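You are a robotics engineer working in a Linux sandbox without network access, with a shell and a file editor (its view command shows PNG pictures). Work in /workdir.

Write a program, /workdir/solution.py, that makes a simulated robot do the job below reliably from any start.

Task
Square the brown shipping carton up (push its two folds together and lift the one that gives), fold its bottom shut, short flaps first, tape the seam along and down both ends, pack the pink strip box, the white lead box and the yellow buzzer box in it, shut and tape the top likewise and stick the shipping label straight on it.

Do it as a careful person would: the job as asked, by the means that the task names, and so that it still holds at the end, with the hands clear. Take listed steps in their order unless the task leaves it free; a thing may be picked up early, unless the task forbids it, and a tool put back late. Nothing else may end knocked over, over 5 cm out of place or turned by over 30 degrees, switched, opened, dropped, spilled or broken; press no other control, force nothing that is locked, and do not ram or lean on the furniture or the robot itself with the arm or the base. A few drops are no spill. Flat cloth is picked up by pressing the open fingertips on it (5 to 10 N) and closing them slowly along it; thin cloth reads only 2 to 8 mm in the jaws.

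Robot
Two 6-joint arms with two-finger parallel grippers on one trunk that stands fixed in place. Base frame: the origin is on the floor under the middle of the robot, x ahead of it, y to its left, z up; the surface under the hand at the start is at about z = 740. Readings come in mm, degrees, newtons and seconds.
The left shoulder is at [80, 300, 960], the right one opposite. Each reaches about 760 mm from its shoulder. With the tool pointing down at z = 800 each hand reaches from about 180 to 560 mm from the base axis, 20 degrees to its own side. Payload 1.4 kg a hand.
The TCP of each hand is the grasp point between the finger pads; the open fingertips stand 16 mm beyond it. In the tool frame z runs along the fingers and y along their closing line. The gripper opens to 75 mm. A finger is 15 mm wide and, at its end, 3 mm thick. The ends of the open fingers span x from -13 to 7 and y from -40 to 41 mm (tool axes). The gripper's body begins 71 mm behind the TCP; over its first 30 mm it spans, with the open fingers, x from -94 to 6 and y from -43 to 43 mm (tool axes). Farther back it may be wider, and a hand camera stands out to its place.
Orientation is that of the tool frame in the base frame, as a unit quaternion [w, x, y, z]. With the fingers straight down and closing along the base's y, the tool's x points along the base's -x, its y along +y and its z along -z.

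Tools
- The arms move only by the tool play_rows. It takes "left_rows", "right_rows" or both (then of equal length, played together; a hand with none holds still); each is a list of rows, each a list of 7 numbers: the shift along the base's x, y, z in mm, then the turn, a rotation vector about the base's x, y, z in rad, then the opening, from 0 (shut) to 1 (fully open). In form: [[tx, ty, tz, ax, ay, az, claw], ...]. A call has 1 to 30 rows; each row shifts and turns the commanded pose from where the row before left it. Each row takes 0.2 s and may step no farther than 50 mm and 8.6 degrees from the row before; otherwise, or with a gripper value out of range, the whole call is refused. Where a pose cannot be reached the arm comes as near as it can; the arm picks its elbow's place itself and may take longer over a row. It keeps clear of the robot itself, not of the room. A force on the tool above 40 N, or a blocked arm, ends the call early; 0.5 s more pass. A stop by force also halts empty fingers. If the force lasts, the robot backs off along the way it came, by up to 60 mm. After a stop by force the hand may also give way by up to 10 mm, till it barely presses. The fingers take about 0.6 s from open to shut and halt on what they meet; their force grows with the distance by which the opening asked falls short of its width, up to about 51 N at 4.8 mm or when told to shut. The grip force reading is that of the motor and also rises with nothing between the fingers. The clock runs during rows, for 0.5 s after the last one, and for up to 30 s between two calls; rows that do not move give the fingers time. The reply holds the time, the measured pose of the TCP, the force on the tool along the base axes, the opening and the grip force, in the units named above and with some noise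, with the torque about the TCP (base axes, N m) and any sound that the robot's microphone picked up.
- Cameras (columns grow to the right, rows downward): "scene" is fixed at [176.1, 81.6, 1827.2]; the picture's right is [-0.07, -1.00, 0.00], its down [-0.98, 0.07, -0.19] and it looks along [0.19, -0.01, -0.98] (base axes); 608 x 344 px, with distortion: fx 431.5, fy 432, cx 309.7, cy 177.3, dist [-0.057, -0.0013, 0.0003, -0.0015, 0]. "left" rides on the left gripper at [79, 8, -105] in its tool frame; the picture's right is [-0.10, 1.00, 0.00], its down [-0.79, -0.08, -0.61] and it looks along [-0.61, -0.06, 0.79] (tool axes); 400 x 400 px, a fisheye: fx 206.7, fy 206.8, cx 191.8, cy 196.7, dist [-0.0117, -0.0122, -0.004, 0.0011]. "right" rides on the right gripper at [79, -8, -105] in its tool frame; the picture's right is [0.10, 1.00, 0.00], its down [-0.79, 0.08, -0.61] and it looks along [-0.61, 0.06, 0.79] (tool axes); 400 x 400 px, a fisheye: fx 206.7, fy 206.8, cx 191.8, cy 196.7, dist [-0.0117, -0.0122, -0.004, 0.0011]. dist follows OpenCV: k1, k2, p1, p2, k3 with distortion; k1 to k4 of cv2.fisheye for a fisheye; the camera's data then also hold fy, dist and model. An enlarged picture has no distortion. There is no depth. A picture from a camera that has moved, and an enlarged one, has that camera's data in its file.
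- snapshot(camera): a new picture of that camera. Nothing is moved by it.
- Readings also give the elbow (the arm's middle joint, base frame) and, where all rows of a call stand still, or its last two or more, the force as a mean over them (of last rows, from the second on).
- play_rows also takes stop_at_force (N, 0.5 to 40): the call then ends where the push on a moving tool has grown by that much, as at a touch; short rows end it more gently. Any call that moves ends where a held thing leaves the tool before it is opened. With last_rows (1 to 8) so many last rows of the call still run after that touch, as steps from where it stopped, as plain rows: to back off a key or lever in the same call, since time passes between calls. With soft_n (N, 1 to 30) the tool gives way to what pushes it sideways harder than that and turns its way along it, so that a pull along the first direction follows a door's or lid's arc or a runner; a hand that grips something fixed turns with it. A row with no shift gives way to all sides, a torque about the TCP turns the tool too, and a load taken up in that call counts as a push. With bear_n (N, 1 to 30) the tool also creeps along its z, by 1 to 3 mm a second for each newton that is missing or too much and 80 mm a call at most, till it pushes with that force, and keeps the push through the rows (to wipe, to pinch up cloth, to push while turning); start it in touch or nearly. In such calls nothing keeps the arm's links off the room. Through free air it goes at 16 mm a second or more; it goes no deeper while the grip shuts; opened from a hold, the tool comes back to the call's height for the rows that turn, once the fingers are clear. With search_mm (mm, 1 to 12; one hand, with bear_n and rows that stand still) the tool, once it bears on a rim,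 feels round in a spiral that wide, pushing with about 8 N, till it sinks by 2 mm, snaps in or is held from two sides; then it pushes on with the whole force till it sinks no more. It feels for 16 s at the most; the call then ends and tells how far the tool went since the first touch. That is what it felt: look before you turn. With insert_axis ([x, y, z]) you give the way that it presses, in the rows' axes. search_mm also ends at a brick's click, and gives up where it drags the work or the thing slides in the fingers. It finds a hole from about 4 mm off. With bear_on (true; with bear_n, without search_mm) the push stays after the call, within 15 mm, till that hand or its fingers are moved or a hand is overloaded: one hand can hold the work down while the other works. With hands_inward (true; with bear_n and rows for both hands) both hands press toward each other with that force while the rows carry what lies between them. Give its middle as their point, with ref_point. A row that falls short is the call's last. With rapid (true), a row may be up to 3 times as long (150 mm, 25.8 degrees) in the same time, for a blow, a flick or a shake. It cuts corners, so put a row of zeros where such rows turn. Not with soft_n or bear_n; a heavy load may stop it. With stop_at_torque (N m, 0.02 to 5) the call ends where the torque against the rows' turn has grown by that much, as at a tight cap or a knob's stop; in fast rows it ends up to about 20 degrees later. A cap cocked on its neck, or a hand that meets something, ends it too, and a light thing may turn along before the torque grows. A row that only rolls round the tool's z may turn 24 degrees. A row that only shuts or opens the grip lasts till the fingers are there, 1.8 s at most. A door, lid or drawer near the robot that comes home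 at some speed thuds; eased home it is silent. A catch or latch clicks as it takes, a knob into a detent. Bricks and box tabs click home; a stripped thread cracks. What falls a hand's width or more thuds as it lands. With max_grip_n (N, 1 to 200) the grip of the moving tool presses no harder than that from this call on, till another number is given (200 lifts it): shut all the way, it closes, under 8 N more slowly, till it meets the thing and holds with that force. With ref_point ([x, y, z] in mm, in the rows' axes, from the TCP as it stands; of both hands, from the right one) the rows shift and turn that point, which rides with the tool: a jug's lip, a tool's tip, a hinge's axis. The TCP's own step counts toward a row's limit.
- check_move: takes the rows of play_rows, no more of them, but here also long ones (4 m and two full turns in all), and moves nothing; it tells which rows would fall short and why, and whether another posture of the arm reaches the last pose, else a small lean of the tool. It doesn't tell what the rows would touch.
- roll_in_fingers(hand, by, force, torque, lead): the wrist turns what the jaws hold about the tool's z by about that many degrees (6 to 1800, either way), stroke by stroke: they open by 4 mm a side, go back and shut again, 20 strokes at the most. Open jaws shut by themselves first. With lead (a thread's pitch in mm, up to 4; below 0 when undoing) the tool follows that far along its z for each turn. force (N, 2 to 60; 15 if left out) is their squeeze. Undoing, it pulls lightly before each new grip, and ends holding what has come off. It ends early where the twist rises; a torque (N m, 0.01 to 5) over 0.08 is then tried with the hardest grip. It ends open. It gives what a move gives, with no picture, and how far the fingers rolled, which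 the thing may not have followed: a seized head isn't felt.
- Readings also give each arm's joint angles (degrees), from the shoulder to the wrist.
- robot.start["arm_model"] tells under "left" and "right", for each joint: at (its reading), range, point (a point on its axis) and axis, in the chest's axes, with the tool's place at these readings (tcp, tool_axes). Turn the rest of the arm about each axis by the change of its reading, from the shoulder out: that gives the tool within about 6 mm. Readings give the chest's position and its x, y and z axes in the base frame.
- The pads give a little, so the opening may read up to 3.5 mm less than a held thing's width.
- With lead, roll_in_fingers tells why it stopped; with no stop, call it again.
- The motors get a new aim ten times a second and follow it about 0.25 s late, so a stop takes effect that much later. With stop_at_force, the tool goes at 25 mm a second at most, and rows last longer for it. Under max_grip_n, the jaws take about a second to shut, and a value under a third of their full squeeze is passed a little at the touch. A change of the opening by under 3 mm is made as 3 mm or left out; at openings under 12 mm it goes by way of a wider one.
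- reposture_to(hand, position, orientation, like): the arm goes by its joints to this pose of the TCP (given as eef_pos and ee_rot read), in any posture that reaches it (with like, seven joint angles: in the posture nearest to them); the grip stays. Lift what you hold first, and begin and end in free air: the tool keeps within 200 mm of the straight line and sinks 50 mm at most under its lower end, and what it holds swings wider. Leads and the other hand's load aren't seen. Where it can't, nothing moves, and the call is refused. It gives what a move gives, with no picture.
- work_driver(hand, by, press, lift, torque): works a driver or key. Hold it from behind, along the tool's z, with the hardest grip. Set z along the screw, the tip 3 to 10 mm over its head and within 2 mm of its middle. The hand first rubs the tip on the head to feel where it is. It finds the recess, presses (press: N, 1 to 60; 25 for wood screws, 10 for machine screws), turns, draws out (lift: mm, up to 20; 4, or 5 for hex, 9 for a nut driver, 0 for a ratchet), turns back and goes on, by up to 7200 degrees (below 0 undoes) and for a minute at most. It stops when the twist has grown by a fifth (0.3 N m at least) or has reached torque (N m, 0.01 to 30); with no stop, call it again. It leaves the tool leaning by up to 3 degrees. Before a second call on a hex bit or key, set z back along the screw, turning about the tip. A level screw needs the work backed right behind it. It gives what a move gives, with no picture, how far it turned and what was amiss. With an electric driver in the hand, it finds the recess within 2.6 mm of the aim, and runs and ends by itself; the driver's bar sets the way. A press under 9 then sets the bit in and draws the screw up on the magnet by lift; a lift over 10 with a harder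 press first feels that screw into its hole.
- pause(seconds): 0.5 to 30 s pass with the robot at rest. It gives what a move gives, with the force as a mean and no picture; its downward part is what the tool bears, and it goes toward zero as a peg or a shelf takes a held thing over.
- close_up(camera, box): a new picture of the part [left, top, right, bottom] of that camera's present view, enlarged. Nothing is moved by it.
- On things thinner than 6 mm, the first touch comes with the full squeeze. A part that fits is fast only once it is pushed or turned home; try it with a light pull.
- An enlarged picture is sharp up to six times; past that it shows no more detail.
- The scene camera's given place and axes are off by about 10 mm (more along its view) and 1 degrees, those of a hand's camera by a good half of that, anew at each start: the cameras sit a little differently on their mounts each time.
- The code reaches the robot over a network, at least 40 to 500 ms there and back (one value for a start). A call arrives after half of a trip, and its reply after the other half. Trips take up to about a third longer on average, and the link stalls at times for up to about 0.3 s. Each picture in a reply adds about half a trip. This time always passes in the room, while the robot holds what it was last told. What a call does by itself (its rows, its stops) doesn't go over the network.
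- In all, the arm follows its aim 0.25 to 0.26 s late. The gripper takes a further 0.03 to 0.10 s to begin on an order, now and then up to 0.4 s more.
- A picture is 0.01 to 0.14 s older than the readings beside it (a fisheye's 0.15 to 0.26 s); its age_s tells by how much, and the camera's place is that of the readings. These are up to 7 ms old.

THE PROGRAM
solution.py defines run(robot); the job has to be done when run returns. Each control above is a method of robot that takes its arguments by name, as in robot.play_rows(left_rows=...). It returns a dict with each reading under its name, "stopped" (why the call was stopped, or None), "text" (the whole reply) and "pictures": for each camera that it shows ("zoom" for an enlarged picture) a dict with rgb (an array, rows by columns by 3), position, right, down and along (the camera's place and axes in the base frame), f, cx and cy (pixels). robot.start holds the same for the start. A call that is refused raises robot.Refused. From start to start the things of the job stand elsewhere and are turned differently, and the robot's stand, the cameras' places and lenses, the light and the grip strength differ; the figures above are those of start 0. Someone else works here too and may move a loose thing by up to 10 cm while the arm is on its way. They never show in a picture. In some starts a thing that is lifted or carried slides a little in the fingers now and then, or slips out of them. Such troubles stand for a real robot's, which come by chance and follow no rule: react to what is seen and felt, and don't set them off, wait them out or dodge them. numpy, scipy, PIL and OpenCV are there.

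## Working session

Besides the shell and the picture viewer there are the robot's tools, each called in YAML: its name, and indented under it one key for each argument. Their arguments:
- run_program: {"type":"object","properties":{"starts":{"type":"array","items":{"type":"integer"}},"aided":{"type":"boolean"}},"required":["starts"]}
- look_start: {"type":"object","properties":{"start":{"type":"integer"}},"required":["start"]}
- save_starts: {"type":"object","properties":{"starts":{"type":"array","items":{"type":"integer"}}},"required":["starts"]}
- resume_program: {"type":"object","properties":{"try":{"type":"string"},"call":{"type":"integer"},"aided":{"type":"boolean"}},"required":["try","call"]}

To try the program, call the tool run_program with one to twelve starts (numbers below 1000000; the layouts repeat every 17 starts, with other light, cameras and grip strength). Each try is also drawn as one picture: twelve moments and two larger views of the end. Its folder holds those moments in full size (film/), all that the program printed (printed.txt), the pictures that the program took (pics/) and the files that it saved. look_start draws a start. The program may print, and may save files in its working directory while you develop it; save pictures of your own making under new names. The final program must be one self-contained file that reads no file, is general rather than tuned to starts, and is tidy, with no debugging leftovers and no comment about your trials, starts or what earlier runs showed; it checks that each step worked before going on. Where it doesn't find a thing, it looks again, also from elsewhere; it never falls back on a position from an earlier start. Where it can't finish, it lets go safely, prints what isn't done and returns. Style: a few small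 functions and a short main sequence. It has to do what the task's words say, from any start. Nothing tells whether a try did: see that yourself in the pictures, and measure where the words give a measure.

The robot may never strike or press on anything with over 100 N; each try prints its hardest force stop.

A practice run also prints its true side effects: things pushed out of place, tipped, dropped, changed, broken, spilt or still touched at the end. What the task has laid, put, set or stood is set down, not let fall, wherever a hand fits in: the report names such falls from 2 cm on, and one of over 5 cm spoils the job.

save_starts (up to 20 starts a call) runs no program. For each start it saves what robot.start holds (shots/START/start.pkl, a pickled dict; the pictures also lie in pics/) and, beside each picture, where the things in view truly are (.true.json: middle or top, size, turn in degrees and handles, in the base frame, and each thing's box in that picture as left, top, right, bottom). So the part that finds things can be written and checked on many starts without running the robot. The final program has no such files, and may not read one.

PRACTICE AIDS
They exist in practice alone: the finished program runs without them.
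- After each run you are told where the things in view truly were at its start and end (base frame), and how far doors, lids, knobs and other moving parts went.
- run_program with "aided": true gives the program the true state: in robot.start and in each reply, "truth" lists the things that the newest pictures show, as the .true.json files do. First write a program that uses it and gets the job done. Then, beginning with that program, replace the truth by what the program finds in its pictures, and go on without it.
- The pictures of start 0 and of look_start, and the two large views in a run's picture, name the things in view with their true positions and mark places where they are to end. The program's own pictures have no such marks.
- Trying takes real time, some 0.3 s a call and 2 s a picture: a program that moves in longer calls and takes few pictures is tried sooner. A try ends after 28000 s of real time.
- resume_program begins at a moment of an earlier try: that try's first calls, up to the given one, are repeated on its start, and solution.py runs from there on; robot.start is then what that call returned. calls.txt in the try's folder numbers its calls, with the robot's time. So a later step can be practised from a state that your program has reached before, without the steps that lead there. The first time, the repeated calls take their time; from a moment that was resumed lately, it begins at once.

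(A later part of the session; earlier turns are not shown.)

```bash
cd /workdir && cat fin/job.py fin/handle.py
```

```text
from fold import *

TAPE_RUN = {'up': [(126, -52, 25), (126, -34, 25), (126, -16, 25)],
            'over': [(132, -4, 25), (132, 22, 24), (112, 26, 23), (96, 24, 22), (94, 20, 22)],
            'first half': [(92, 14, 22), (65, 14, 21), (35, 14, 20), (5, 14, 18)],
            'second half': [(-25, 14, 6), (-60, 14, -10), (-92, 14, -25)],
            'edge': [(-104, 14, -30)],
            'round': [(-120, 22, -38), (-138, 16, -48), (-138, -16, -55), (-134, -22, -55)],
            'down': [(-126, -22, -55), (-126, -40, -55), (-126, -56, -55)],
            'cut': [(-132, -58, -28)],
            'away': [(-160, -72, -25)]}
TIPPING = [(0, 882), (15, 898), (30, 903), (45, 898), (60, 880), (72, 855), (80, 835), (82, 819)]


def taping_poses(S):
    run = [TAPE_RUN[part][-1] for part in ('second half', 'round', 'down', 'away')] + [(140, -52, 25)]
    return {'right': [gun_at(S, *step) @ GRIP_TO_TAPE for step in run], 'left': [end_tool(S, 'left', (80, 0, 3), 34), side_tool(S, (10, 100, 25))]}


def gun_room(S, blocks):
    """How far the running gun keeps from the room, the robot and the arm that holds the carton."""
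    start, end = ([gun_bulk(gun_at(S, *step)) for step in steps] for steps in ([(150, -52, 25)], TAPE_RUN['round'][1:3] + TAPE_RUN['down'][2:]))
    return min(clearance(np.vstack(start), blocks[1:]), clearance(np.vstack(end), blocks[1:], whole_arm('left', side_tool(S, (40, 50, 0)), 0)) + 12)


def run_gun(rig, S, part, pressing=NONE, speed=35):
    """Run the roller along a part of the seam, pressing with a force given in the carton's axes."""
    force = S[:3, :3] @ pressing
    bearing = {'right': unit(force)} if force.any() else None
    rig.firm({'right': [gun_at(S, *step) @ rig.arms['right'].hold for step in TAPE_RUN[part]]}, {'right': force}, bearing, speed=speed, spin=14 if part == 'cut' else 25)
    gunlog(rig, S, part)  #D


def hold_shut(rig):
    """Hold the long flaps down with the left hand and bring the gun before the carton's right end."""
    S = reach(rig, lambda S: {'left': end_tool(S, 'left', (80, 0, 68), 34)}, 1, 'near', 'far')
    rig.move({'left': end_tool(S, 'left', (80, 0, 20), 34)}, push={'left': -6 * Z}, speed=40)
    rig.move({'left': end_tool(S, 'left', (80, 0, 3), 34)}, {'left': 40 / 75}, {'left': -14 * Z}, speed=30)
    note_carton(rig, rig.carton.changed(near=90, far=90))
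    S = reach(rig, lambda S: {'right': gun_at(S, 160, -30, 25) @ rig.arms['right'].hold}, None, 'near', 'far')
    check(min(rig.carton.angles['near'], rig.carton.angles['far']) > 72, 'the long flaps are not held shut')
    return S


def lay_tape(rig, S):
    """Tape up the right end, along the seam and down the left end, and cut; the left hand makes way and holds the carton."""
    left = rig.arms['left']
    gunlog(rig, S, 'ready')  #D
    rig.move({'right': gun_at(S, 140, -52, 25) @ rig.arms['right'].hold})
    rig.settle('right')
    run_gun(rig, S, 'up', -5 * X, 25)
    run_gun(rig, S, 'over')
    run_gun(rig, S, 'first half', -5 * Z)
    rig.move({'left': [shifted(left.aim, 25 * Z), shifted(left.aim, 35 * Z + 70 * S[:3, 1]), side_tool(S, (-50, 135, 25))]}, {'left': 0}, {'left': NONE})
    run_gun(rig, S, 'second half', -5 * Z)
    rig.move({'left': [side_tool(S, (10, 100, 25)), side_tool(S, (40, 50, 25))]})
    rig.move({'left': side_tool(S, (40, 50, 0))}, push={'left': -12 * Z}, speed=40)
    run_gun(rig, S, 'edge', -5 * Z)
    run_gun(rig, S, 'round')
    run_gun(rig, S, 'down', 5 * X, 25)
    run_gun(rig, S, 'cut', 3 * X)
    rig.relax('right')
    run_gun(rig, S, 'away', speed=30)
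    rig.relax('right')
    rig.move({'left': [side_tool(S, (40, 55, 30)), side_tool(S, (-30, 130, 30))]}, push={'left': NONE})


def look_at_seam(rig):
    """Pictures of the seam and of both its ends."""
    S = rig.carton.S
    for hand in SIDE:
        bring_camera(rig, hand, apply(S, (-SIDE[hand] * 114, 0, -10)), S[:3, :3] @ unit((-SIDE[hand], 0, 0.6)))
    views = glance(rig, S[:3, 3])
    keep('seam', views, S=S, angles=rig.carton.angles)  #D
    return views


def tape_seam(rig):
    """Tape the seam that is uppermost, along it and down both ends."""
    usual = Carton(seam_frame(390, -80, rig.carton.S[2, 3], 45), **rig.carton.angles)
    slide_carton(rig, *site(rig, usual, taping_poses, (0, -8, 8, -16, 16, -24), gun_room))
    go_to_posture(rig, 'left')
    take_gun(rig)
    lift(rig, 'right', by=90 * Z)
    lay_tape(rig, hold_shut(rig))
    go_to_posture(rig, 'left')
    lift(rig, 'right', by=150 * Z)
    rig.travel('right', shifted(rig.things['gun'] @ rig.arms['right'].hold, 70 * Z))
    put(rig, 'gun', rig.things['gun'])
    see_carton(rig)
    look_at_seam(rig)
    see_carton(rig, 'near', 'far')
    check(min(rig.carton.angles['near'], rig.carton.angles['far']) > 70, 'the tape does not hold the seam')
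    note_carton(rig, rig.carton.changed(near=90, far=90))


def tipping_poses(S):
    frames = [pose((*S[:2, 3], z), S[:3, :3] @ turn(X, -angle)) for angle, z in TIPPING[::2] + TIPPING[-1:]]
    return {hand: [clamp_tool(K, hand, 15) for K in frames] for hand in SIDE}


def tip_over(rig):
    """Tip the carton on its side between both hands."""
    goal, will_do = site(rig, Carton(seam_frame(415, 0, BOTTOM_UP), **rig.carton.angles), tipping_poses)
    slide_carton(rig, goal, will_do)

    def clamps(K, out=0):
        return {hand: clamp_tool(K, hand, out) for hand in SIDE}
    K = reach(rig, lambda S: clamps(shifted(S, -51.5 * Z), 30), 0.73) @ pose(-51.5 * Z)
    rig.move(clamps(K, 12))
    rig.settle(*SIDE)
    rig.move(clamps(K), push={hand: SIDE[hand] * 10 * K[:3, 0] for hand in SIDE}, speed=30)
    note_carton(rig, Carton(pose((*goal[:2, 3], TABLE + 79), goal[:3, :3] @ turn(X, -90)) @ pose(50.5 * Z), **rig.carton.angles).turned_over())
    way = [pose((*G[:2, 3], z), G[:3, :3] @ turn(X, -angle)) for angle, z in TIPPING for G in [blend(K, goal, angle / 82)]]
    rig.move({hand: [clamps(G)[hand] for G in way] for hand in SIDE}, speed=60)
    status(rig, 'tipped')  #D
    rig.move({hand: [clamps(way[-1], 12)[hand], shifted(clamps(way[-1], 25)[hand], 20 * Z)] for hand in SIDE}, push=dict.fromkeys(SIDE, NONE), speed=60)
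    see_carton(rig)
    lift(rig, *SIDE, by=70 * Z)
    go_to_posture(rig, 'right')


def packing_tool(S, name, height=0):
    """The hand with a box at this height over its place in the carton; it leans, as it is wider than the box."""
    (along, lean), off, tilt = BOX_PLACES[name]
    aside = np.sign(lean) * np.interp(height, (48, 130), (16, 6))
    T = S @ pose((along, aside, BOXES[name][2] / 2 - 92 + height), turn(Z, 180)) @ box_grip(BOXES[name], off, tilt)
    T = about(T[:3, 3], S[:3, 1], np.interp(height, (85, 130, 180), (tilt, min(tilt, 0), min(tilt, -6))) - tilt) @ T
    return about(T[:3, 3] + 72 * Z, S[:3, 0], lean * np.interp(height, (48, 130), (1, 0))) @ T


def packing_poses(S):
    return {'left': [short_tool(S, 'left', 0)] + [packing_tool(S, name, 180) for name in BOXES], 'right': [short_tool(S, 'right', 0)]}


def packing_site(rig):
    return site(rig, Carton(seam_frame(385, 45, UPRIGHT), other=90), packing_poses)


def turn_over(rig):
    """Tip the carton on its side, then stand it on its bottom by a top flap."""
    if not rig.carton.angles['other']:
        tip_over(rig)
    if rig.carton.lies():
        stand_up(rig, packing_site(rig)[0], -5)
        rig.move({'left': rig.arms['left'].aim}, {'left': 0.7}, {'left': NONE}, rest=2)
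        lift(rig, 'left', by=-55 * rig.arms['left'].aim[:3, 2])
        see_carton(rig, *FLAPS)


def lower_box(rig, name):
    """Lower the held box to the carton's floor; tells whether it got there."""
    left = rig.arms['left']
    S = reach(rig, lambda S: {'left': packing_tool(S, name, 180)}, None)
    for height in (130, 85, 48, 22, -2):
        rig.move({'left': packing_tool(S, name, height)}, speed=70 if height > 30 else 35)
        rig.settle('left', tries=2 if height > 0 else 0)
        status(rig, 'down %d' % height, ['left'])  #D
        if left.at()[2, 3] > left.aim[2, 3] + 13:
            rig.move({'left': [packing_tool(S, name, back) for back in (48, 85, 130, 180) if back > height]})
            return False
    release(rig, name)
    del rig.things[name]
    rig.move({'left': [packing_tool(S, name, height) for height in (35, 85, 130, 175)]})
    return True


def fetch_box(rig, name):
    clear_site(rig)
    return pick(rig, name, packing_grip(rig, name, rig.things[name])[0])


def pack(rig):
    """Set the three boxes down side by side in the carton."""
    for name in BOX_PLACES:
        if name in rig.things:
            check(any(fetch_box(rig, name) for _ in range(4)), 'the %s box could not be picked up' % name)
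            check(any(lower_box(rig, name) for _ in range(3)), 'the %s box does not go into the carton' % name)
            see_carton(rig)
            boxlog(rig)  #D


def label_tool(S, grip, back, height):
    return S @ pose((-back, -33, height + 2), turn(Z, 180)) @ grip


def label_pull(F, azimuth, pitch):
    """The hand before the label's free end, on it, and peeling it off the feeder."""
    grip = F @ label_grip(azimuth, pitch)
    return [F @ label_grip(azimuth, pitch, -30), grip, shifted(grip, -25 * F[:3, 0] + 20 * Z), shifted(F @ label_grip(azimuth, pitch - 8), -40 * F[:3, 0] + 120 * Z)]


def take_label(rig):
    """Slide the carton to where it can be labelled, and pull the label off the feeder."""
    ways = itertools.product(range(-40, 41, 10), (30, 22, 38, 46))
    way, value = choose(ways, lambda w: 0.1 * abs(w[0]) + 0.2 * abs(w[1] - 30), lambda w: ease(rig, 'right', label_pull(rig.things['label'], *w), solid(rig, 'label'), 40))
    log('label grip', way, value)  #D
    grip = label_grip(way[0], way[1] + 2)
    usual = Carton(seam_frame(400, 20, UPRIGHT, 0), **rig.carton.angles)
    slide_carton(rig, *site(rig, usual, lambda S: {'right': [label_tool(S, grip, 23, 110), label_tool(S, grip, 0, 6), label_tool(S, grip, -50, 22)]}, range(-30, 31, 10)))
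    go_to_posture(rig, 'left')
    F = reach_thing(rig, 'right', 'label', label_grip(*way, -30), 40 / 75)
    check(F is not None, 'the label feeder has moved')
    rig.move({'right': F @ label_grip(*way)}, speed=40)
    rig.settle('right')
    rig.grip({'right': 0})
    rig.move({'right': label_pull(F, *way)[2:]}, speed=50)
    labellog(rig, 'up')  #D
    rig.arms['right'].carry('label', grip, [(*apply(grip, (-3, 0, z)), 42) for z in (40, 90)])


def stick_label(rig):
    """Lay the label on the top, along the seam, and press it on."""
    right = rig.arms['right']
    if right.load is None:
        take_label(rig)
    grip = right.hold
    S = reach(rig, lambda S: {'right': label_tool(S, grip, 23, 112)}, None)
    labellog(rig, 'over')  #D
    for back, height in ((23, 85), (15, 60), (5, 35), (0, 15), (0, 6)):
        rig.move({'right': label_tool(S, grip, back, height)}, speed=40)
        rig.settle('right')

    def dab(along, height):
        return aimed(apply(S, (along, -33, height + 5)), -68, 48)
    rig.travel('left', dab(-40, 40), 0)
    rig.move({'left': dab(-40, 0)}, push={'left': -7 * Z}, speed=30)
    rig.move({'right': label_tool(S, grip, 0, 11)}, {'right': 14 / 75})
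    rig.move({'right': shifted(label_tool(S, grip, 0, 22), -47 * unit(right.aim[:3, 2] * (1, 1, 0)))}, speed=30)
    right.carry(None)
    go_to_posture(rig, 'right')
    for along in (0, 40):
        lift(rig, 'left', by=14 * Z)
        rig.move({'left': dab(along, 14)})
        rig.move({'left': dab(along, 0)}, push={'left': -7 * Z}, speed=30)
        status(rig, 'dab', ['left'])  #D
    lift(rig, 'left')
    labellog(rig, 'end')  #D
    look_at_seam(rig)  #D


def withdraw(rig):
    for hand in SIDE:
        go_to_posture(rig, hand)


def attempt(rig, step, tries=4):
    """Do a step; after a mishap let go, look again and take the step up from where things stand."""
    for k in range(tries):
        try:
            if k and rig.carton is not None:
                find_carton(rig)
                for name in list(rig.things):
                    locate(rig, name)
            return step(rig)
        except (Failed, rig.robot.Refused) as mishap:
            log('MISHAP', mishap, 'call', DEV['n'])  #D
            let_go(rig)
            if k == tries - 1:
                raise Failed(mishap)


STEPS = [(survey, 'finding the things'), (erect, 'squaring the carton up'),
         (fold_bottom_short_flaps, "folding the bottom's short flaps"), (fold_long_flaps, "folding the bottom's long flaps"),
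         (tape_seam, 'taping the bottom'), (turn_over, 'turning the carton over'), (pack, 'packing the boxes'),
         (fold_top_short_flaps, "folding the top's short flaps"), (fold_long_flaps, "folding the top's long flaps"),
         (tape_seam, 'taping the top'), (put_gun_back, 'putting the tape gun back'), (stick_label, 'sticking the label on'),
         (withdraw, 'drawing the hands back')]


def run(robot):
    rig = Rig(robot)
    for k, (step, _) in enumerate(STEPS):
        try:
            attempt(rig, step)
        except Failed as mishap:
            print('Stopped, as %s. Not done: %s.' % (mishap, ', '.join(aim for _, aim in STEPS[k:])))
            return
from world import *

GUN_BALLS = vec((-135, -17, 0, 22), (-95, -17, 0, 22), (-50, -17, 0, 25), (36, 8, 0, 58), (100, -30, 0, 30), (138, -48, 0, 28))
BOX_PLACES = {'white': ((-52, 14), 34, 10), 'yellow': ((61, 14), -26, -18), 'pink': ((0, -12), 0, -2)}
Handling = namedtuple('Handling', 'hand width claw squeeze hover height load')
HANDLING = {'gun': Handling('right', 22, 0.75, 200, 80, 30, (GUN_BALLS, 4.7, (20, -5, 0), ROLLER)),
            **{name: Handling('left', size[1] - 1, 1, 25, 60, 52, ([(x * (size[0] / 2 - 25), 0, 0, 30) for x in (-1, 0, 1)], 1.5)) for name, size in BOXES.items()}}


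def grip_ease(rig, name, T, grip, *ignored):
    """How easily the hand takes a thing at T with this grip."""
    how = HANDLING[name]
    return ease(rig, how.hand, [shifted(T @ grip, z * Z) for z in (0, how.hover)], solid(rig, name, *ignored), 75 * how.claw)


def pick(rig, name, grip):
    """Lift a thing off the table; tells whether the hand has it."""
    how = HANDLING[name]
    arm, T = rig.arms[how.hand], reach_thing(rig, how.hand, name, shifted(grip, how.hover * Z), how.claw)
    if T is None:
        return False
    for height in (30, 0):
        rig.move({how.hand: shifted(T @ grip, height * Z)}, speed=60)
        rig.settle(how.hand)
    if arrived(rig, how.hand):
        rig.grip({how.hand: 0}, max_grip_n=how.squeeze)
    status(rig, 'grip', [how.hand])  #D
    if abs(arm.width - how.width) > 5:
        rig.grip({how.hand: how.claw}, max_grip_n=200)
        lift(rig, how.hand, by=how.hover * Z)
        return False
    arm.carry(name, grip, *how.load)
    arm.least_width = how.width - 12
    del rig.blocks[name]
    lift(rig, how.hand, by=how.height * Z)
    return True


def release(rig, name):
    """Take the weight off the hand and open it just enough."""
    how = HANDLING[name]
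    arm = rig.arms[how.hand]
    arm.carry(None)
    rig.move({how.hand: shifted(arm.at(), Z)})
    rig.grip({how.hand: how.claw if name == 'gun' else (how.width + 14) / 75}, max_grip_n=200)


def put(rig, name, T):
    """Set a held thing down on the table."""
    how = HANDLING[name]
    goal = T @ rig.arms[how.hand].hold
    rig.travel(how.hand, shifted(goal, how.height * Z), speed=120)
    rig.move({how.hand: shifted(goal, 15 * Z)}, speed=70)
    rig.settle(how.hand)
    rig.move({how.hand: shifted(goal, -4 * Z)}, speed=30)
    release(rig, name)
    remember(rig, name, T)
    lift(rig, how.hand, by=how.hover * Z)
    locate(rig, name)


def let_go(rig):
    """Put back what the hands carry, open them and draw them back."""
    for hand, arm in rig.arms.items():
        if arm.load in HANDLING and arm.width < arm.least_width:
            T = arm.at() @ inv(arm.hold)
            remember(rig, arm.load, pose((*T[:2, 3], rig.things[arm.load][2, 3]), turn(Z, azimuth_of(T[:3, 0]))))
            arm.carry(None)
        arm.least_width, arm.trim = 0.0, np.zeros(6)
    for hand, arm in sorted(rig.arms.items(), key=lambda item: item[1].load is not None):
        with suppress(Failed):
            rig.move({hand: arm.at()}, push={hand: NONE})
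            if arm.load is None:
                rig.grip({hand: max(arm.claw, 0.25)}, max_grip_n=200)
            lift(rig, hand, by=40 * Z - 50 * arm.aim[:3, 2])
        with suppress(Failed):
            if arm.load in HANDLING:
                put(rig, arm.load, rig.things[arm.load])
            if arm.load is None:
                arm.carry(None)
                go_to_posture(rig, hand)


def packing_grip(rig, name, B):
    """The grip on a box at B with which it goes into the carton, and how easily the hand takes it."""
    grips = [pose(R=turn(Z, a)) @ box_grip(BOXES[name], *BOX_PLACES[name][1:]) for a in (0, 180)]
    return max(((grip, grip_ease(rig, name, B, grip)) for grip in grips), key=lambda g: g[1])


def out_of_the_way(name, B):
    corners = apply(B, CUBE * BOXES[name] / 2)
    return corners[:, 1].min() > 280 or corners[:, 0].min() > 570 and corners[:, 1].min() > 100


def parking(rig, name):
    """A grip on a box and a free place on the left, out of the carton's way, from which the box can be packed."""
    size, B = BOXES[name], rig.things[name]
    others = [rig.blocks[other] for other in (*BOXES, 'carton') if other != name and other in rig.blocks]

    def grip_for(flip, off, tilt, side):
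        grip = box_grip(size, off, tilt)
        return pose(R=turn(Z, flip)) @ about(grip[:3, 3], X, side) @ grip

    def spot_worth(spot):
        P = pose((*spot[:2], B[2, 3]), turn(Z, spot[2]))
        rim = apply(P, block(size))
        if not out_of_the_way(name, P) or rim[:, 0].min() < rig.edge + 10 or clearance(np.c_[rim, np.full(len(rim), 22)], others) < 0:
            return -99
        return min(packing_grip(rig, name, P)[1], grip_ease(rig, name, P, grip))
    grips = itertools.product((0, 180), (0, -20, 20), range(-60, 41, 10), (0, -12, 12))
    way, value = choose(grips, lambda g: 0.04 * abs(g[1]) + 0.06 * abs(g[2]) + 0.3 * abs(g[3]), lambda g: grip_ease(rig, name, B, grip_for(*g)))
    log('parking', name, way, '%.0f' % value)  #D
    if value > 0:
        grip = grip_for(*way)
        spots = itertools.product(range(240, 641, 20), range(310, 511, 15), range(0, 360, 20))
        spot, room = choose(spots, lambda s: 0.01 * np.hypot(s[0] - B[0, 3], s[1] - 400) + 0.5 * abs(np.sin(np.radians(s[2]))), spot_worth)
        log('     to', spot, '%.0f' % room)  #D
        if room > 0:
            return grip, pose((*spot[:2], B[2, 3]), turn(Z, spot[2]))


def drag_box(rig, name):
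    """Press on a box that the jaws cannot get round and draw it toward the open table."""
    size, B = BOXES[name], rig.things[name]
    by = 75 * unit(vec(430, 300, B[2, 3]) - B[:3, 3])

    def press(way):
        return aimed(apply(B, (size / 2 - (14, 12, 0)) * (*way[:2], 1)), *way[2:])
    ways = itertools.product((0, -1, 1), (0, -1, 1), range(0, 360, 45), (10, 30, 50), (0, -60, 60))
    way, value = choose(ways, lambda w: abs(w[0]) + abs(w[1]) + 0.05 * w[3], lambda w: ease(rig, 'left', [shifted(press(w), b) for b in (45 * Z, 8 * Z, by + 8 * Z)], solid(rig, name), 0))
    log('drag', name, way, '%.0f' % value)  #D
    check(value > -4, 'the %s box is out of reach' % name)
    rig.travel('left', shifted(press(way), 45 * Z), 0)
    rig.move({'left': shifted(press(way), 10 * Z)})
    rig.settle('left')
    rig.move({'left': press(way)}, push={'left': -4 * Z}, speed=15)
    rig.firm({'left': [shifted(press(way), s * by) for s in (0.3, 0.6, 1)]}, {'left': 2 * unit(by) - 4 * Z}, {'left': Z}, speed=50)
    lift(rig, 'left', by=70 * Z)
    remember(rig, name, shifted(B, by))
    for other in BOXES.keys() & rig.things.keys():
        locate(rig, other)


def clear_site(rig):
    """Move the boxes that are in the carton's way, or that cannot be packed from where they are."""
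    for _ in range(12):
        awkward = [name for name, B in rig.things.items() if name in BOXES and (not out_of_the_way(name, B) or packing_grip(rig, name, B)[1] < 3)]
        if not awkward:
            return
        plans = ((name, parking(rig, name)) for name in sorted(awkward, key=lambda name: -rig.things[name][1, 3]))
        name, plan = next(((name, plan) for name, plan in plans if plan), (awkward[0], None))
        if plan is None:
            drag_box(rig, name)
        elif pick(rig, name, plan[0]):
            put(rig, name, plan[1])
    raise Failed('the boxes could not be moved aside')


def gun_bulk(G):
    return np.c_[apply(G, GUN_BALLS[:, :3]), GUN_BALLS[:, 3]]


def turning_grip(rig, *places):
    """The grip by which the gun is best moved between these places."""
    grips = {tilt: tool((-58, -17, -6), slanted(0, tilt), x=-X, point=NONE) for tilt in range(25, 51, 5)}
    return grips[choose(grips, lambda tilt: 0.1 * tilt, lambda tilt: min(rig.arms['right'].margin(shifted(G @ grips[tilt], z * Z)) for G in places for z in (0, 80)))[0]]


def shift_gun(rig, goal, grip):
    """Set the gun, which lies on its side, down elsewhere."""
    if pick(rig, 'gun', grip):
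        G = rig.things['gun']
        rig.gun_home = G if rig.gun_home is None else rig.gun_home
        rig.move({'right': [shifted(blend(G, goal, s) @ grip, 30 * Z) for s in (0.25, 0.5, 0.75, 1)]})
        put(rig, 'gun', goal)


def gun_stand(rig, turning):
    """A place near the gun from which the hand can take it the way that taping needs; None if its present place will do."""
    home, blocks = rig.things['gun'], solid(rig, 'gun', 'carton')

    def worth(change, grips=(turning, GRIP_TO_TAPE)):
        G = slid(home, change)
        parts = gun_bulk(G)
        fits = min(-315 - (parts[:, 1] + parts[:, 3]).max(), parts[3, 0] - rig.edge - 70, parts[2, 0] - rig.edge, parts[:, 1].min() - rig.wall + 1270) + 10
        fits = min(fits, clearance(parts, blocks[1:]) - 5, *(clearance(gun_bulk(blend(home, G, s)), blocks[1:]) - min(5, clearance(gun_bulk(home), blocks[1:])) + 10 for s in (0.2, 0.4, 0.7)))
        return fits if fits < 0 else min(fits, *(grip_ease(rig, 'gun', G, grip, 'carton') for grip in grips))
    here = worth((0, 0, 0), [GRIP_TO_TAPE])
    if here < 1:
        change, value = choose(itertools.product(range(-220, 81, 20), range(-140, 161, 20), range(-20, 91, 10)), lambda c: 0.02 * np.linalg.norm(c), worth)
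        log('gun stand', change, '%.0f -> %.0f' % (here, value))  #D
        return slid(home, change) if value > here + 8 else None


def take_gun(rig):
    """Pick the gun up the way that taping needs, after turning it on the table if need be."""
    for _ in range(7):
        turning = turning_grip(rig, rig.things['gun'])
        stand = gun_stand(rig, turning)
        if stand is not None:
            shift_gun(rig, stand, turning)
        elif pick(rig, 'gun', GRIP_TO_TAPE):
            rig.gun_home = rig.things['gun'] if rig.gun_home is None else rig.gun_home
            return
    raise Failed('the tape gun could not be picked up')


def put_gun_back(rig):
    for _ in range(5):
        if rig.gun_home is None or (gap(rig.things['gun'], rig.gun_home) < vec(20, 10)).all():
            return
        shift_gun(rig, rig.gun_home, turning_grip(rig, rig.gun_home, rig.things['gun']))
    raise Failed('the tape gun is not back in its place')
```

```bash
cd /workdir && cat fin/rig.py fin/plan.py fin/hands.py
```

```text
from kin import *
from cam import *
from plan import *

JOINT_LAG = vec(0.3, 1.0, 0.9, 0.7, 0.9, 0.6)
JOINT_GIVE = vec(0.06, 0.085, 0.06, 0.42, 0.65, 0.5)
JOINT_SPRING = np.radians(vec(80, 80, 80, 10, 10, 10))
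MOST_TRIM = vec(3.5, 3.5, 3.5, 14, 14, 8)
TIP = vec(-3, 0, 16)


class Failed(Exception):
    """A step of the job did not work."""


def check(fine, what):
    if not fine:
        raise Failed(what)


def weight_torques(hand, q):
    """Rough torque (N m) of the arm's own weight about each joint."""
    T, points, directions = chain(hand, q)
    masses = vec(1.3, 0.9, 0.45, 0.35, 0.55, 0.1)
    places = np.vstack([(points[1:4] + points[2:5]) / 2, apply(T, [(-44, 0, -150), (-44, 0, -90), (70, 0, -110)])])
    first = [0, 0, 1, 2, 3, 4]
    moments = np.array([masses[k:] @ (places[k:] - points[j]) for j, k in enumerate(first)])
    return 0.00981 * (moments[:, 0] * directions[:, 1] - moments[:, 1] * directions[:, 0])


class Arm:
    """One arm: its calibration, its aim, the push it keeps up and what was last commanded."""

    def __init__(self, hand, reply):
        self.hand = hand
        self.offset, self.mount = np.zeros(6), np.eye(4)
        self.claw = min(1.0, reply[hand + '_grip_width'] / 75)
        self.least_width, self.adrift = 0.0, False
        self.carry(None)
        self.read(reply)
        self.rest_here(reply)

    def carry(self, name, grip=np.eye(4), spheres=(), weight=0.0, middle=(0, 0, 0), point=None):
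        """Note what the hand holds with this grip: spheres round it, its weight, its middle and its working point."""
        back = inv(grip)
        self.load, self.hold, self.held = name, grip, [(*apply(back, sphere[:3]), sphere[3]) for sphere in spheres]
        self.weight, self.weight_at, self.point = weight, apply(back, middle), TIP if point is None else apply(back, point)

    def rest_here(self, reply):
        """At the start and after a stop, the commanded pose is the measured one."""
        self.sent = read_pose(reply, self.hand)
        self.push, self.lead, self.trim = np.zeros(3), np.zeros(6), np.zeros(6)
        self.aim = self.at()

    def read(self, reply):
        self.q = read_joints(reply, self.hand)
        self.width, self.force = reply[self.hand + '_grip_width'], np.array(reply[self.hand + '_wrist_force'])

    def error(self, q):
        return self.offset + JOINT_GIVE * weight_torques(self.hand, q)

    def strain(self):
        """Degrees by which the joints trail their command beyond friction."""
        trail = joints_for(self.hand, self.sent)[0] - self.q
        return trail - np.clip(trail, -JOINT_LAG, JOINT_LAG)

    def at(self):
        """Where the tool truly is."""
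        return chain(self.hand, self.q + self.error(self.q) - JOINT_GIVE * JOINT_SPRING * self.strain())[0]

    def motor_joints(self, T):
        q = joints_for(self.hand, T)[0]
        return q - self.error(q)

    def margin(self, T):
        q, free = joints_for(self.hand, T)
        q = q - self.offset
        return min((q - JOINT_LOW).min(), (JOINT_HIGH - q).min()) + min(0.0, free + 2)

    def effort(self, q, push):
        """Extra joint angles that make the tool push with this force and bear its load."""
        T, points, directions = chain(self.hand, q)
        moments = np.cross(apply(T, self.point) - points, push) + np.cross(apply(T, self.weight_at) - points, self.weight * Z)
        return (moments * directions).sum(1) / 1000 * (1 / JOINT_SPRING + JOINT_GIVE)

    def command(self, T, push):
        """The pose to command, led a little so that joint friction does not leave the tool behind."""
        q = self.motor_joints(T)
        self.lead = np.clip(self.lead + np.clip(4 * (q - self.motor_joints(self.aim)), -1.2, 1.2), -JOINT_LAG, JOINT_LAG)
        self.aim, self.push = T, push
        return self.pose_for(q + self.lead + self.trim + self.effort(q, push))

    def pose_for(self, q):
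        return chain(self.hand, np.clip(q, JOINT_LOW + 0.7, JOINT_HIGH - 0.7))[0]

    def row(self, T):
        step = np.r_[T[:3, 3] - self.sent[:3, 3], rotvec(T[:3, :3] @ self.sent[:3, :3].T), self.claw]
        self.sent, self.least_width = T, 0.0 if self.claw else self.least_width
        return step.tolist()


class Rig:
    def __init__(self, robot):
        self.robot, self.reply = robot, robot.start
        self.arms = {hand: Arm(hand, robot.start) for hand in SIDE}
        self.blocks, self.things, self.moved, self.scene_shift = {}, {}, False, np.eye(4)
        self.scene = self.edge = self.wall = self.carton = self.last_seen = self.gun_home = None

    def take(self, reply):
        self.reply = reply
        for arm in self.arms.values():
            arm.read(reply)

    def send(self, commands, **options):
        """Play commanded poses, one a row; steps that are too long for a row are split. Tells whether nothing stopped them."""
        fine = {h: [self.arms[h].sent] for h in commands}
        for goals in zip(*commands.values()):
            starts = [poses[-1] for poses in fine.values()]
            parts = int(max(max(gap(a, b) / vec(48, 8.3)) for a, b in zip(starts, goals))) + 1
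            for poses, a, b in zip(fine.values(), starts, goals):
                poses += [blend(a, b, (k + 1) / parts) for k in range(parts)]
        for i in range(1, len(poses), 30):
            self.take(self.robot.play_rows(**{h + '_rows': [self.arms[h].row(T) for T in fine[h][i:i + 30]] for h in fine}, **options))
            stop, self.moved = self.reply['stopped'] or '', True
            short = re.findall(r'(left|right) hand out of reach.*?row (\d+).*?short by ([\d.]+)', self.reply['text'])
            slipped = [h for h, arm in self.arms.items() if arm.width < arm.least_width]
            log('STOP', stop, short, slipped) if stop or short or slipped else 0  #D
            if 'left the tool' in stop and not slipped:
                row = min(i + int(re.search(r'row (\d+)', stop)[1]), len(poses) - 1)
                rest = {h: fine[h][row:] if h in fine else [arm.sent] * (len(poses) - row) for h, arm in self.arms.items()}
                for h, arm in self.arms.items():
                    arm.sent = read_pose(self.reply, h)
                return self.send(rest, **options)
            for arm in self.arms.values() if stop else ():
                arm.rest_here(self.reply)
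            check(not slipped, 'something slipped out of the fingers')
            if stop:
                return False
            if short:
                row = i + int(short[0][1])
                for h in fine:
                    self.arms[h].sent = fine[h][row - 1]
                for h, _, missing in short:
                    before, aim = fine[h][row - 2:row]
                    self.arms[h].sent, self.arms[h].adrift = blend(aim, before, min(1, float(missing) / max(1, gap(aim, before)[0]))), True
                return row < len(poses) and self.send({h: fine[h][row:] for h in fine}, **options)
        return True

    def anchor(self, hand):
        """After a row that fell short the commanded pose is not known; this sets it anew, in free air."""
        arm = self.arms[hand]
        x, y, z, w = Rotation.from_matrix(arm.sent[:3, :3]).as_quat()
        with suppress(self.robot.Refused):
            self.take(self.robot.reposture_to(hand=hand, position=arm.sent[:3, 3].tolist(), orientation=[w, x, y, z], like=list(self.reply[hand + '_joint angles'])))
            arm.adrift = False
        log('ANCHOR', hand, arm.adrift, joints_for(hand, arm.sent)[0] - arm.q, self.reply['text'][:200])  #D

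    def move(self, paths, claw=None, push=None, speed=100.0, spin=25.0, rest=0, **options):
        """Both hands pass their poses together, at mm and degrees a second at most, and build up a push."""
        size = max(len(p) if isinstance(p, list) else 1 for p in paths.values())

        def spread(first, values):
            values = [first] + (values if isinstance(values, list) else [values])
            return values + values[-1:] * (size + 1 - len(values))
        pushes = {h: spread(self.arms[h].push, (push or {}).get(h, self.arms[h].push)) for h in paths}
        paths = {h: spread(self.arms[h].aim, p) for h, p in paths.items()}
        seconds = [max(max(*(gap(paths[h][k], paths[h][k + 1]) / vec(speed, spin)),
                           np.linalg.norm(pushes[h][k + 1] - pushes[h][k]) / 20, 1e-4) for h in paths) for k in range(size)]
        clock = np.r_[0, np.cumsum(seconds)]
        marks = np.interp(np.linspace(0, clock[-1], int(np.ceil(clock[-1] / 0.2)) + 1)[1:], clock, np.arange(size + 1))
        marks = [(min(int(m), size - 1), m - min(int(m), size - 1)) for m in list(marks) + [size] * rest]
        commands = {}
        for h, p in paths.items():
            arm, f = self.arms[h], pushes[h]
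            arm.claw = (claw or {}).get(h, arm.claw)
            poses = [blend(p[k], p[k + 1], s) for k, s in marks]
            worst = min(poses, key=arm.margin)
            log('UNREACHABLE', h, worst[:3, 3], joints_for(h, worst)) if arm.margin(worst) < 0 else 0  #D
            check(arm.margin(worst) > min(0, arm.margin(arm.aim)) - 9, 'the %s hand cannot reach its place' % h)
            commands[h] = [arm.command(T, f[k] + s * (f[k + 1] - f[k])) for T, (k, s) in zip(poses, marks)]
        return self.send(commands, **options)

    def room(self, hand, skip=()):
        """A function that tells how far spheres of this arm keep from everything known."""
        other = self.arms['left' if hand == 'right' else 'right']
        others = whole_arm(other.hand, other.aim, other.width, other.held)
        blocks = FIXED + [b for name, b in self.blocks.items() if name not in skip]
        return lambda spheres: clearance(spheres, blocks, others)

    def travel(self, hand, goal, claw=None, speed=170, spin=35):
        """A planned move through free air."""
        arm = self.arms[hand]
        width = max(arm.width, 75 * (claw or 0))
        way, free = plan_path(joints_for(hand, arm.aim)[0], joints_for(hand, goal)[0], lambda q: balls(hand, q, width, arm.held), self.room(hand))
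        log('TIGHT', hand, free, goal[:3, 3]) if free < 0 else 0  #D
        if self.move({hand: [chain(hand, q)[0] for q in way]}, None if claw is None else {hand: claw}, speed=speed, spin=spin) and arm.adrift:
            self.anchor(hand)

    def settle(self, *hands, within=2.0, tries=3):
        """Small corrections in free air until the tools are at their aims."""
        for _ in range(tries):
            commands = {}
            for h in hands:
                arm = self.arms[h]
                if np.linalg.norm(apply(arm.at(), arm.point) - apply(arm.aim, arm.point)) > within:
                    goal = arm.motor_joints(arm.aim)
                    held = arm.trim + arm.effort(goal, arm.push)
                    miss, pull = goal - arm.q, joints_for(h, arm.sent)[0] - held - arm.q
                    way = np.sign(miss)
                    lead = way * np.clip(way * pull, 0.7 * JOINT_LAG, 3 * JOINT_LAG)
                    arm.lead = np.where(np.abs(miss) > 0.15, lead, pull - miss)
                    commands[h] = [arm.pose_for(goal + arm.lead + held)]
            if not commands:
                break
            self.send(commands)

    def firm(self, paths, push=None, bearing=None, limit=1.0, **options):
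        """Like move, but after each pose the command is led by what the tools lag, except along a bearing direction."""
        for goals in zip(*paths.values()):
            if not self.move(dict(zip(paths, goals)), push=push, **options):
                return False
            for h in paths:
                arm, free = self.arms[h], (bearing or {}).get(h, np.zeros(3))
                off = apply(arm.at(), arm.point) - apply(arm.aim, arm.point)
                miss = arm.motor_joints(shifted(arm.aim, free * (free @ off))) - arm.q
                arm.trim = np.clip(arm.trim + 0.8 * (miss - np.clip(miss, -0.3, 0.3)), -limit * MOST_TRIM, limit * MOST_TRIM)
        return True

    def relax(self, *hands):
        for h in hands:
            self.arms[h].trim = np.zeros(6)

    def grip(self, claw, **options):
        for h, opening in claw.items():
            self.arms[h].claw = opening
        return self.send({h: [self.arms[h].sent] for h in claw}, **options)

    def look(self, camera, box=None):
        """A picture, taken at rest, with the camera's corrected pose."""
        if self.moved and camera in self.arms:
            self.take(self.robot.pause(seconds=0.5))
            self.moved = False
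        if box is None:
            reply = self.robot.snapshot(camera=camera)
        else:
            reply = self.robot.close_up(camera=camera, box=[int(b) for b in box])
        view = View(reply['pictures'][camera if box is None else 'zoom'])
        view.camera, view.given = camera, view.T
        view.arms = {h: copy.copy(arm) for h, arm in self.arms.items()}
        view.truth, view.time = reply.get('truth'), self.reply['time']  #D
        self.correct(view)
        return view

    def correct(self, view):
        if view.camera in view.arms:
            arm = view.arms[view.camera]
            view.T = arm.at() @ inv(chain(arm.hand, arm.q)[0]) @ view.given @ arm.mount
        else:
            view.T = self.scene_shift @ view.given
from kin import *

TABLE = 740.0
FIXED = [(pose((0, 0, TABLE - 200)), (2000, 2000, 200)), (pose((0, 0, 672)), (182, 430, 200)),
         (pose((60, 300, 900)), (62, 62, 85)), (pose((60, -300, 900)), (62, 62, 85)), (pose((-70, 0, 1300)), (40, 40, 500))]


def balls(hand, q, width, held=()):
    """Spheres (x, y, z, radius) that cover the hand, the forearm and what the hand holds."""
    T, points, _ = chain(hand, q)
    finger = [(-3, 2, 9, 8), (-7, 6, -12, 13), (-10, 12, -38, 17), (-38, 10, -45, 15), (-10, 24, -72, 20), (-72, 16, -72, 20)]
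    own = [(x, s * (y + width / 2), z, r) for x, y, z, r in finger for s in (1, -1)]
    own += [(x, y, -86, 21) for x in (-9, -44, -79) for y in (-28, 28)]
    own += [(79, 8 * SIDE[hand], -105, 22), (38, 0, -118, 14), (-44, 0, -130, 38), (-85, 0, -125, 26)]
    own = np.array(own + list(held), float)
    own[:, :3] = apply(T, own[:, :3])
    arm = [np.r_[points[4], 40]] + [np.r_[points[3] + s * (points[2] - points[3]), 40] for s in (0, 0.25, 0.5, 0.75, 1)]
    return np.vstack([own, arm])


def whole_arm(hand, T, width, held=()):
    """Spheres that also cover the upper arm, for the other arm to keep clear of."""
    q = joints_for(hand, T)[0]
    points = chain(hand, q)[1]
    return np.vstack([balls(hand, q, width, held)] + [np.r_[points[1] + s * (points[2] - points[1]), 40] for s in (0, 0.25, 0.5, 0.75)])


def clearance(spheres, blocks, others=None):
    """Least distance of spheres from blocks (pose, half sizes) and from other spheres."""
    least = np.inf
    for T, half in blocks:
        d = np.abs((spheres[:, :3] - T[:3, 3]) @ T[:3, :3]) - half
        least = min(least, (np.linalg.norm(d.clip(0), axis=1) + d.max(1).clip(None, 0) - spheres[:, 3]).min())
    if others is not None:
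        apart = np.linalg.norm(spheres[:, None, :3] - others[:, :3], axis=2) - spheres[:, 3:] - others[:, 3]
        least = min(least, apart.min() - 10)
    return least


def plan_path(start, goal, shape, room, want=22.0):
    """Joint angles from start to goal that keep shape(q) clear by room(spheres), with as few bends as needed."""
    ends = [(shape(q), room(shape(q))) for q in (start, goal)]

    def steps(a, b):
        return np.linspace(a, b, int(np.abs(b - a).max() / 3) + 2)[1:]

    def slack(way, floor):
        least = 0.0
        for q in way[np.argsort(np.arange(len(way)) * 0.618 % 1)]:
            s = shape(q)
            need = min([want] + [free - 2 + 0.12 * np.abs(s - end).max() for end, free in ends])
            least = min(least, room(s) - need)
            if least <= floor:
                break
        return least
    random = np.random.default_rng(0)
    high = vec((start[0] + goal[0]) / 2, -5, 80, 50, 0, (start[5] + goal[5]) / 2)
    best, score = None, -np.inf
    for k in range(500):
        shares = [(), (0.5,), (0.15, 0.85)][min(k, 1 + k % 2)]
        lift, wide = random.uniform(0, min(1, 0.15 + k / 60)), min(35, 4 + k / 6)
        vias = [start + s * (goal - start) for s in shares]
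        vias = [np.clip(q + lift * (high - q) + random.normal(0, wide, 6) * (1, .6, .8, 1, 1, 1), JOINT_LOW + 6, JOINT_HIGH - 6) for q in vias]
        corners = [start] + vias + [goal]
        way = np.vstack([steps(a, b) for a, b in zip(corners, corners[1:])])
        free = slack(way, score)
        if free > score:
            best, score = way, free
        if score >= 0:
            break
    return best, score
from rig import *

ROLLER = vec(141.5, -50.5, 0)
SHORT_FOLD = [(150, 40, 52, 26, 15), (105, 40, 52, 26, 15), (85, 40, 50, 26, 15), (70, 38, 44, 28, 15), (60, 22, 24, 32, 8), (56, 8, -3, 38, 3), (60, 0, -27, 42, 0)]


def tool(p, z, x=None, y=None, point=TIP):
    """Tool pose with the fingertips at p and the fingers along z."""
    R = axes(z, x=x, y=y)
    return pose(np.asarray(p, float) - R @ point, R)


def slanted(azimuth, tilt):
    """The direction that leans from straight down toward an azimuth."""
    return turn(Z, azimuth) @ turn(Y, -tilt) @ -Z


def aimed(p, azimuth, tilt, roll=0):
    fingers = slanted(azimuth, tilt)
    return tool(p, fingers, x=turn(fingers, roll) @ -Z)


def azimuth_of(v):
    return np.degrees(np.arctan2(v[1], v[0]))


def natural(hand, p, tilt):
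    """The hand leaning away from its shoulder."""
    return aimed(p, azimuth_of(p - arm_base(hand)), tilt)


def seam_frame(x, y, z, swivel=0):
    """Frame of a carton's opening: x along the seam to the right, y away from the robot."""
    return pose((x, y, z), turn(Z, swivel - 90))


def end_tool(S, hand, p, slope, lean=0):
    """A hand that reaches in from its own end of the opening S, jaws across the seam; p's x counts toward that end."""
    end = -SIDE[hand]
    R = turn(X, lean) @ axes(slanted(0, -end * slope), x=vec(end, 0, -1))
    return S @ pose(vec(*p) * (end, 1, 1) - R @ TIP, R)


def short_tool(S, hand, stage):
    """A hand on its way to folding the short flap at its end."""
    return end_tool(S, hand, SHORT_FOLD[stage][:3], *SHORT_FOLD[stage][3:])


def fold_tools(F, angle, out=(0, 0), up=0):
    """Both hands on the two folds of the lying carton, whose walls stand at this angle; F lies under its lower wall."""
    astride = np.interp(angle, (45, 86), (0, 1))
    fold = vec(111 + out[1] - 7 * astride, -25, 7 + up + 5 * astride) + turn(Y, -angle) @ (150, 0, 0)
    right = tool(fold, slanted(0, -30 - angle / 8), x=-Y, point=TIP + (0, 9, 0))
    return {'left': F @ tool((-115 - out[0], -25, 2 + up), slanted(0, 35), x=-Y), 'right': F @ about(fold, right[:3, 1], -10) @ right}


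def lip_tool(S, off, deep=22):
    """The left hand's jaws round the upper flap of a lying carton, coming from above and from the left."""
    along, across = turn(X, -28) @ -Z, turn(X, -28) @ Y
    return S @ pose((0, 77, 77) + along * deep + across * off, axes(along * np.cos(0.66) + X * np.sin(0.66), x=-X))


def hang_tool(S):
    """The left hand that holds the standing carton by its far flap."""
    return S @ pose((0, 77, 55), axes(slanted(0, 38), x=-X))


def wall_tool(S, angle, off=10, z=-20):
    """The left hand's far finger outside the left wall, which stands at this angle."""
    p = vec(-110, 75, z) + turn(Z, angle) @ (-100, off, 0)
    return end_tool(S, 'left', (-p[0], p[1] - 38, z), 48)


def flap_tool(S, angle=0, height=54, out=88):
    """The left hand's fingers astride the far flap, which is folded by this angle."""
    return about(apply(S, (0, 77, 0)), S[:3, 0], angle) @ end_tool(S, 'left', (out, 77, height), 69)


def bridge_tool(S, p):
    """The right hand lying over both short flaps."""
    return S @ tool(p, slanted(194, 47), x=turn(Z, 14) @ (-1, 0, 1))


def near_tool(S, angle, height):
    """The open right hand's near fingertip on the near flap, which is folded by this angle."""
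    return end_tool(S, 'right', vec(-25, -39, 0) + turn(X, -angle) @ (0, -5, height), 34)


def corner_tool(S, hand, out=0):
    """Open jaws round an upright edge of the carton: the far left one or the near right one."""
    end, swivel = -SIDE[hand], azimuth_of(S[:3, 1])
    outward = unit((end, -end, 0))
    azimuth, twist = (45 - 0.75 * swivel, 12 - 0.5 * swivel) if hand == 'left' else (20 - 0.6 * swivel, -8)
    return S @ tool(vec(end * 114, -end * 79, -26) + outward * (out - 21), slanted(azimuth_of(-outward) + azimuth, 48), y=-turn(Z, twist + 90) @ outward)


def clamp_tool(K, hand, out=0):
    """Open fingertips on an end wall of the carton whose middle is K."""
    end = -SIDE[hand]
    R = turn(X, -33) @ axes((-end * np.cos(0.244), np.sin(0.244), 0), x=Y)
    return K @ pose(vec(end * (114 + out), -25, 8) - R @ TIP, R)


def gun_at(S, along, height, lean):
    """Pose of the tape gun whose roller is at this place over the seam and which runs to the left."""
    R = turn(Y, lean) @ np.column_stack([-Z, X, -Y])
    return S @ pose((along, 0, height) - R @ ROLLER, R)


def side_tool(S, p):
    """The left hand reaching onto the carton from its far side."""
    return aimed(apply(S, p), azimuth_of(S[:3, 1]) - 150, 55, -60)


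def box_grip(size, off, tilt, deep=17):
    return tool((-off, 0, size[2] / 2 - deep), slanted(0, tilt), x=X)


def label_grip(azimuth, pitch, deep=14):
    return tool((deep - 57, 0, 0), slanted(azimuth, 90 - pitch), y=Z)


GRIP_TO_TAPE = tool((-42, -17, -5), slanted(0, 15), x=X, point=np.zeros(3))
```

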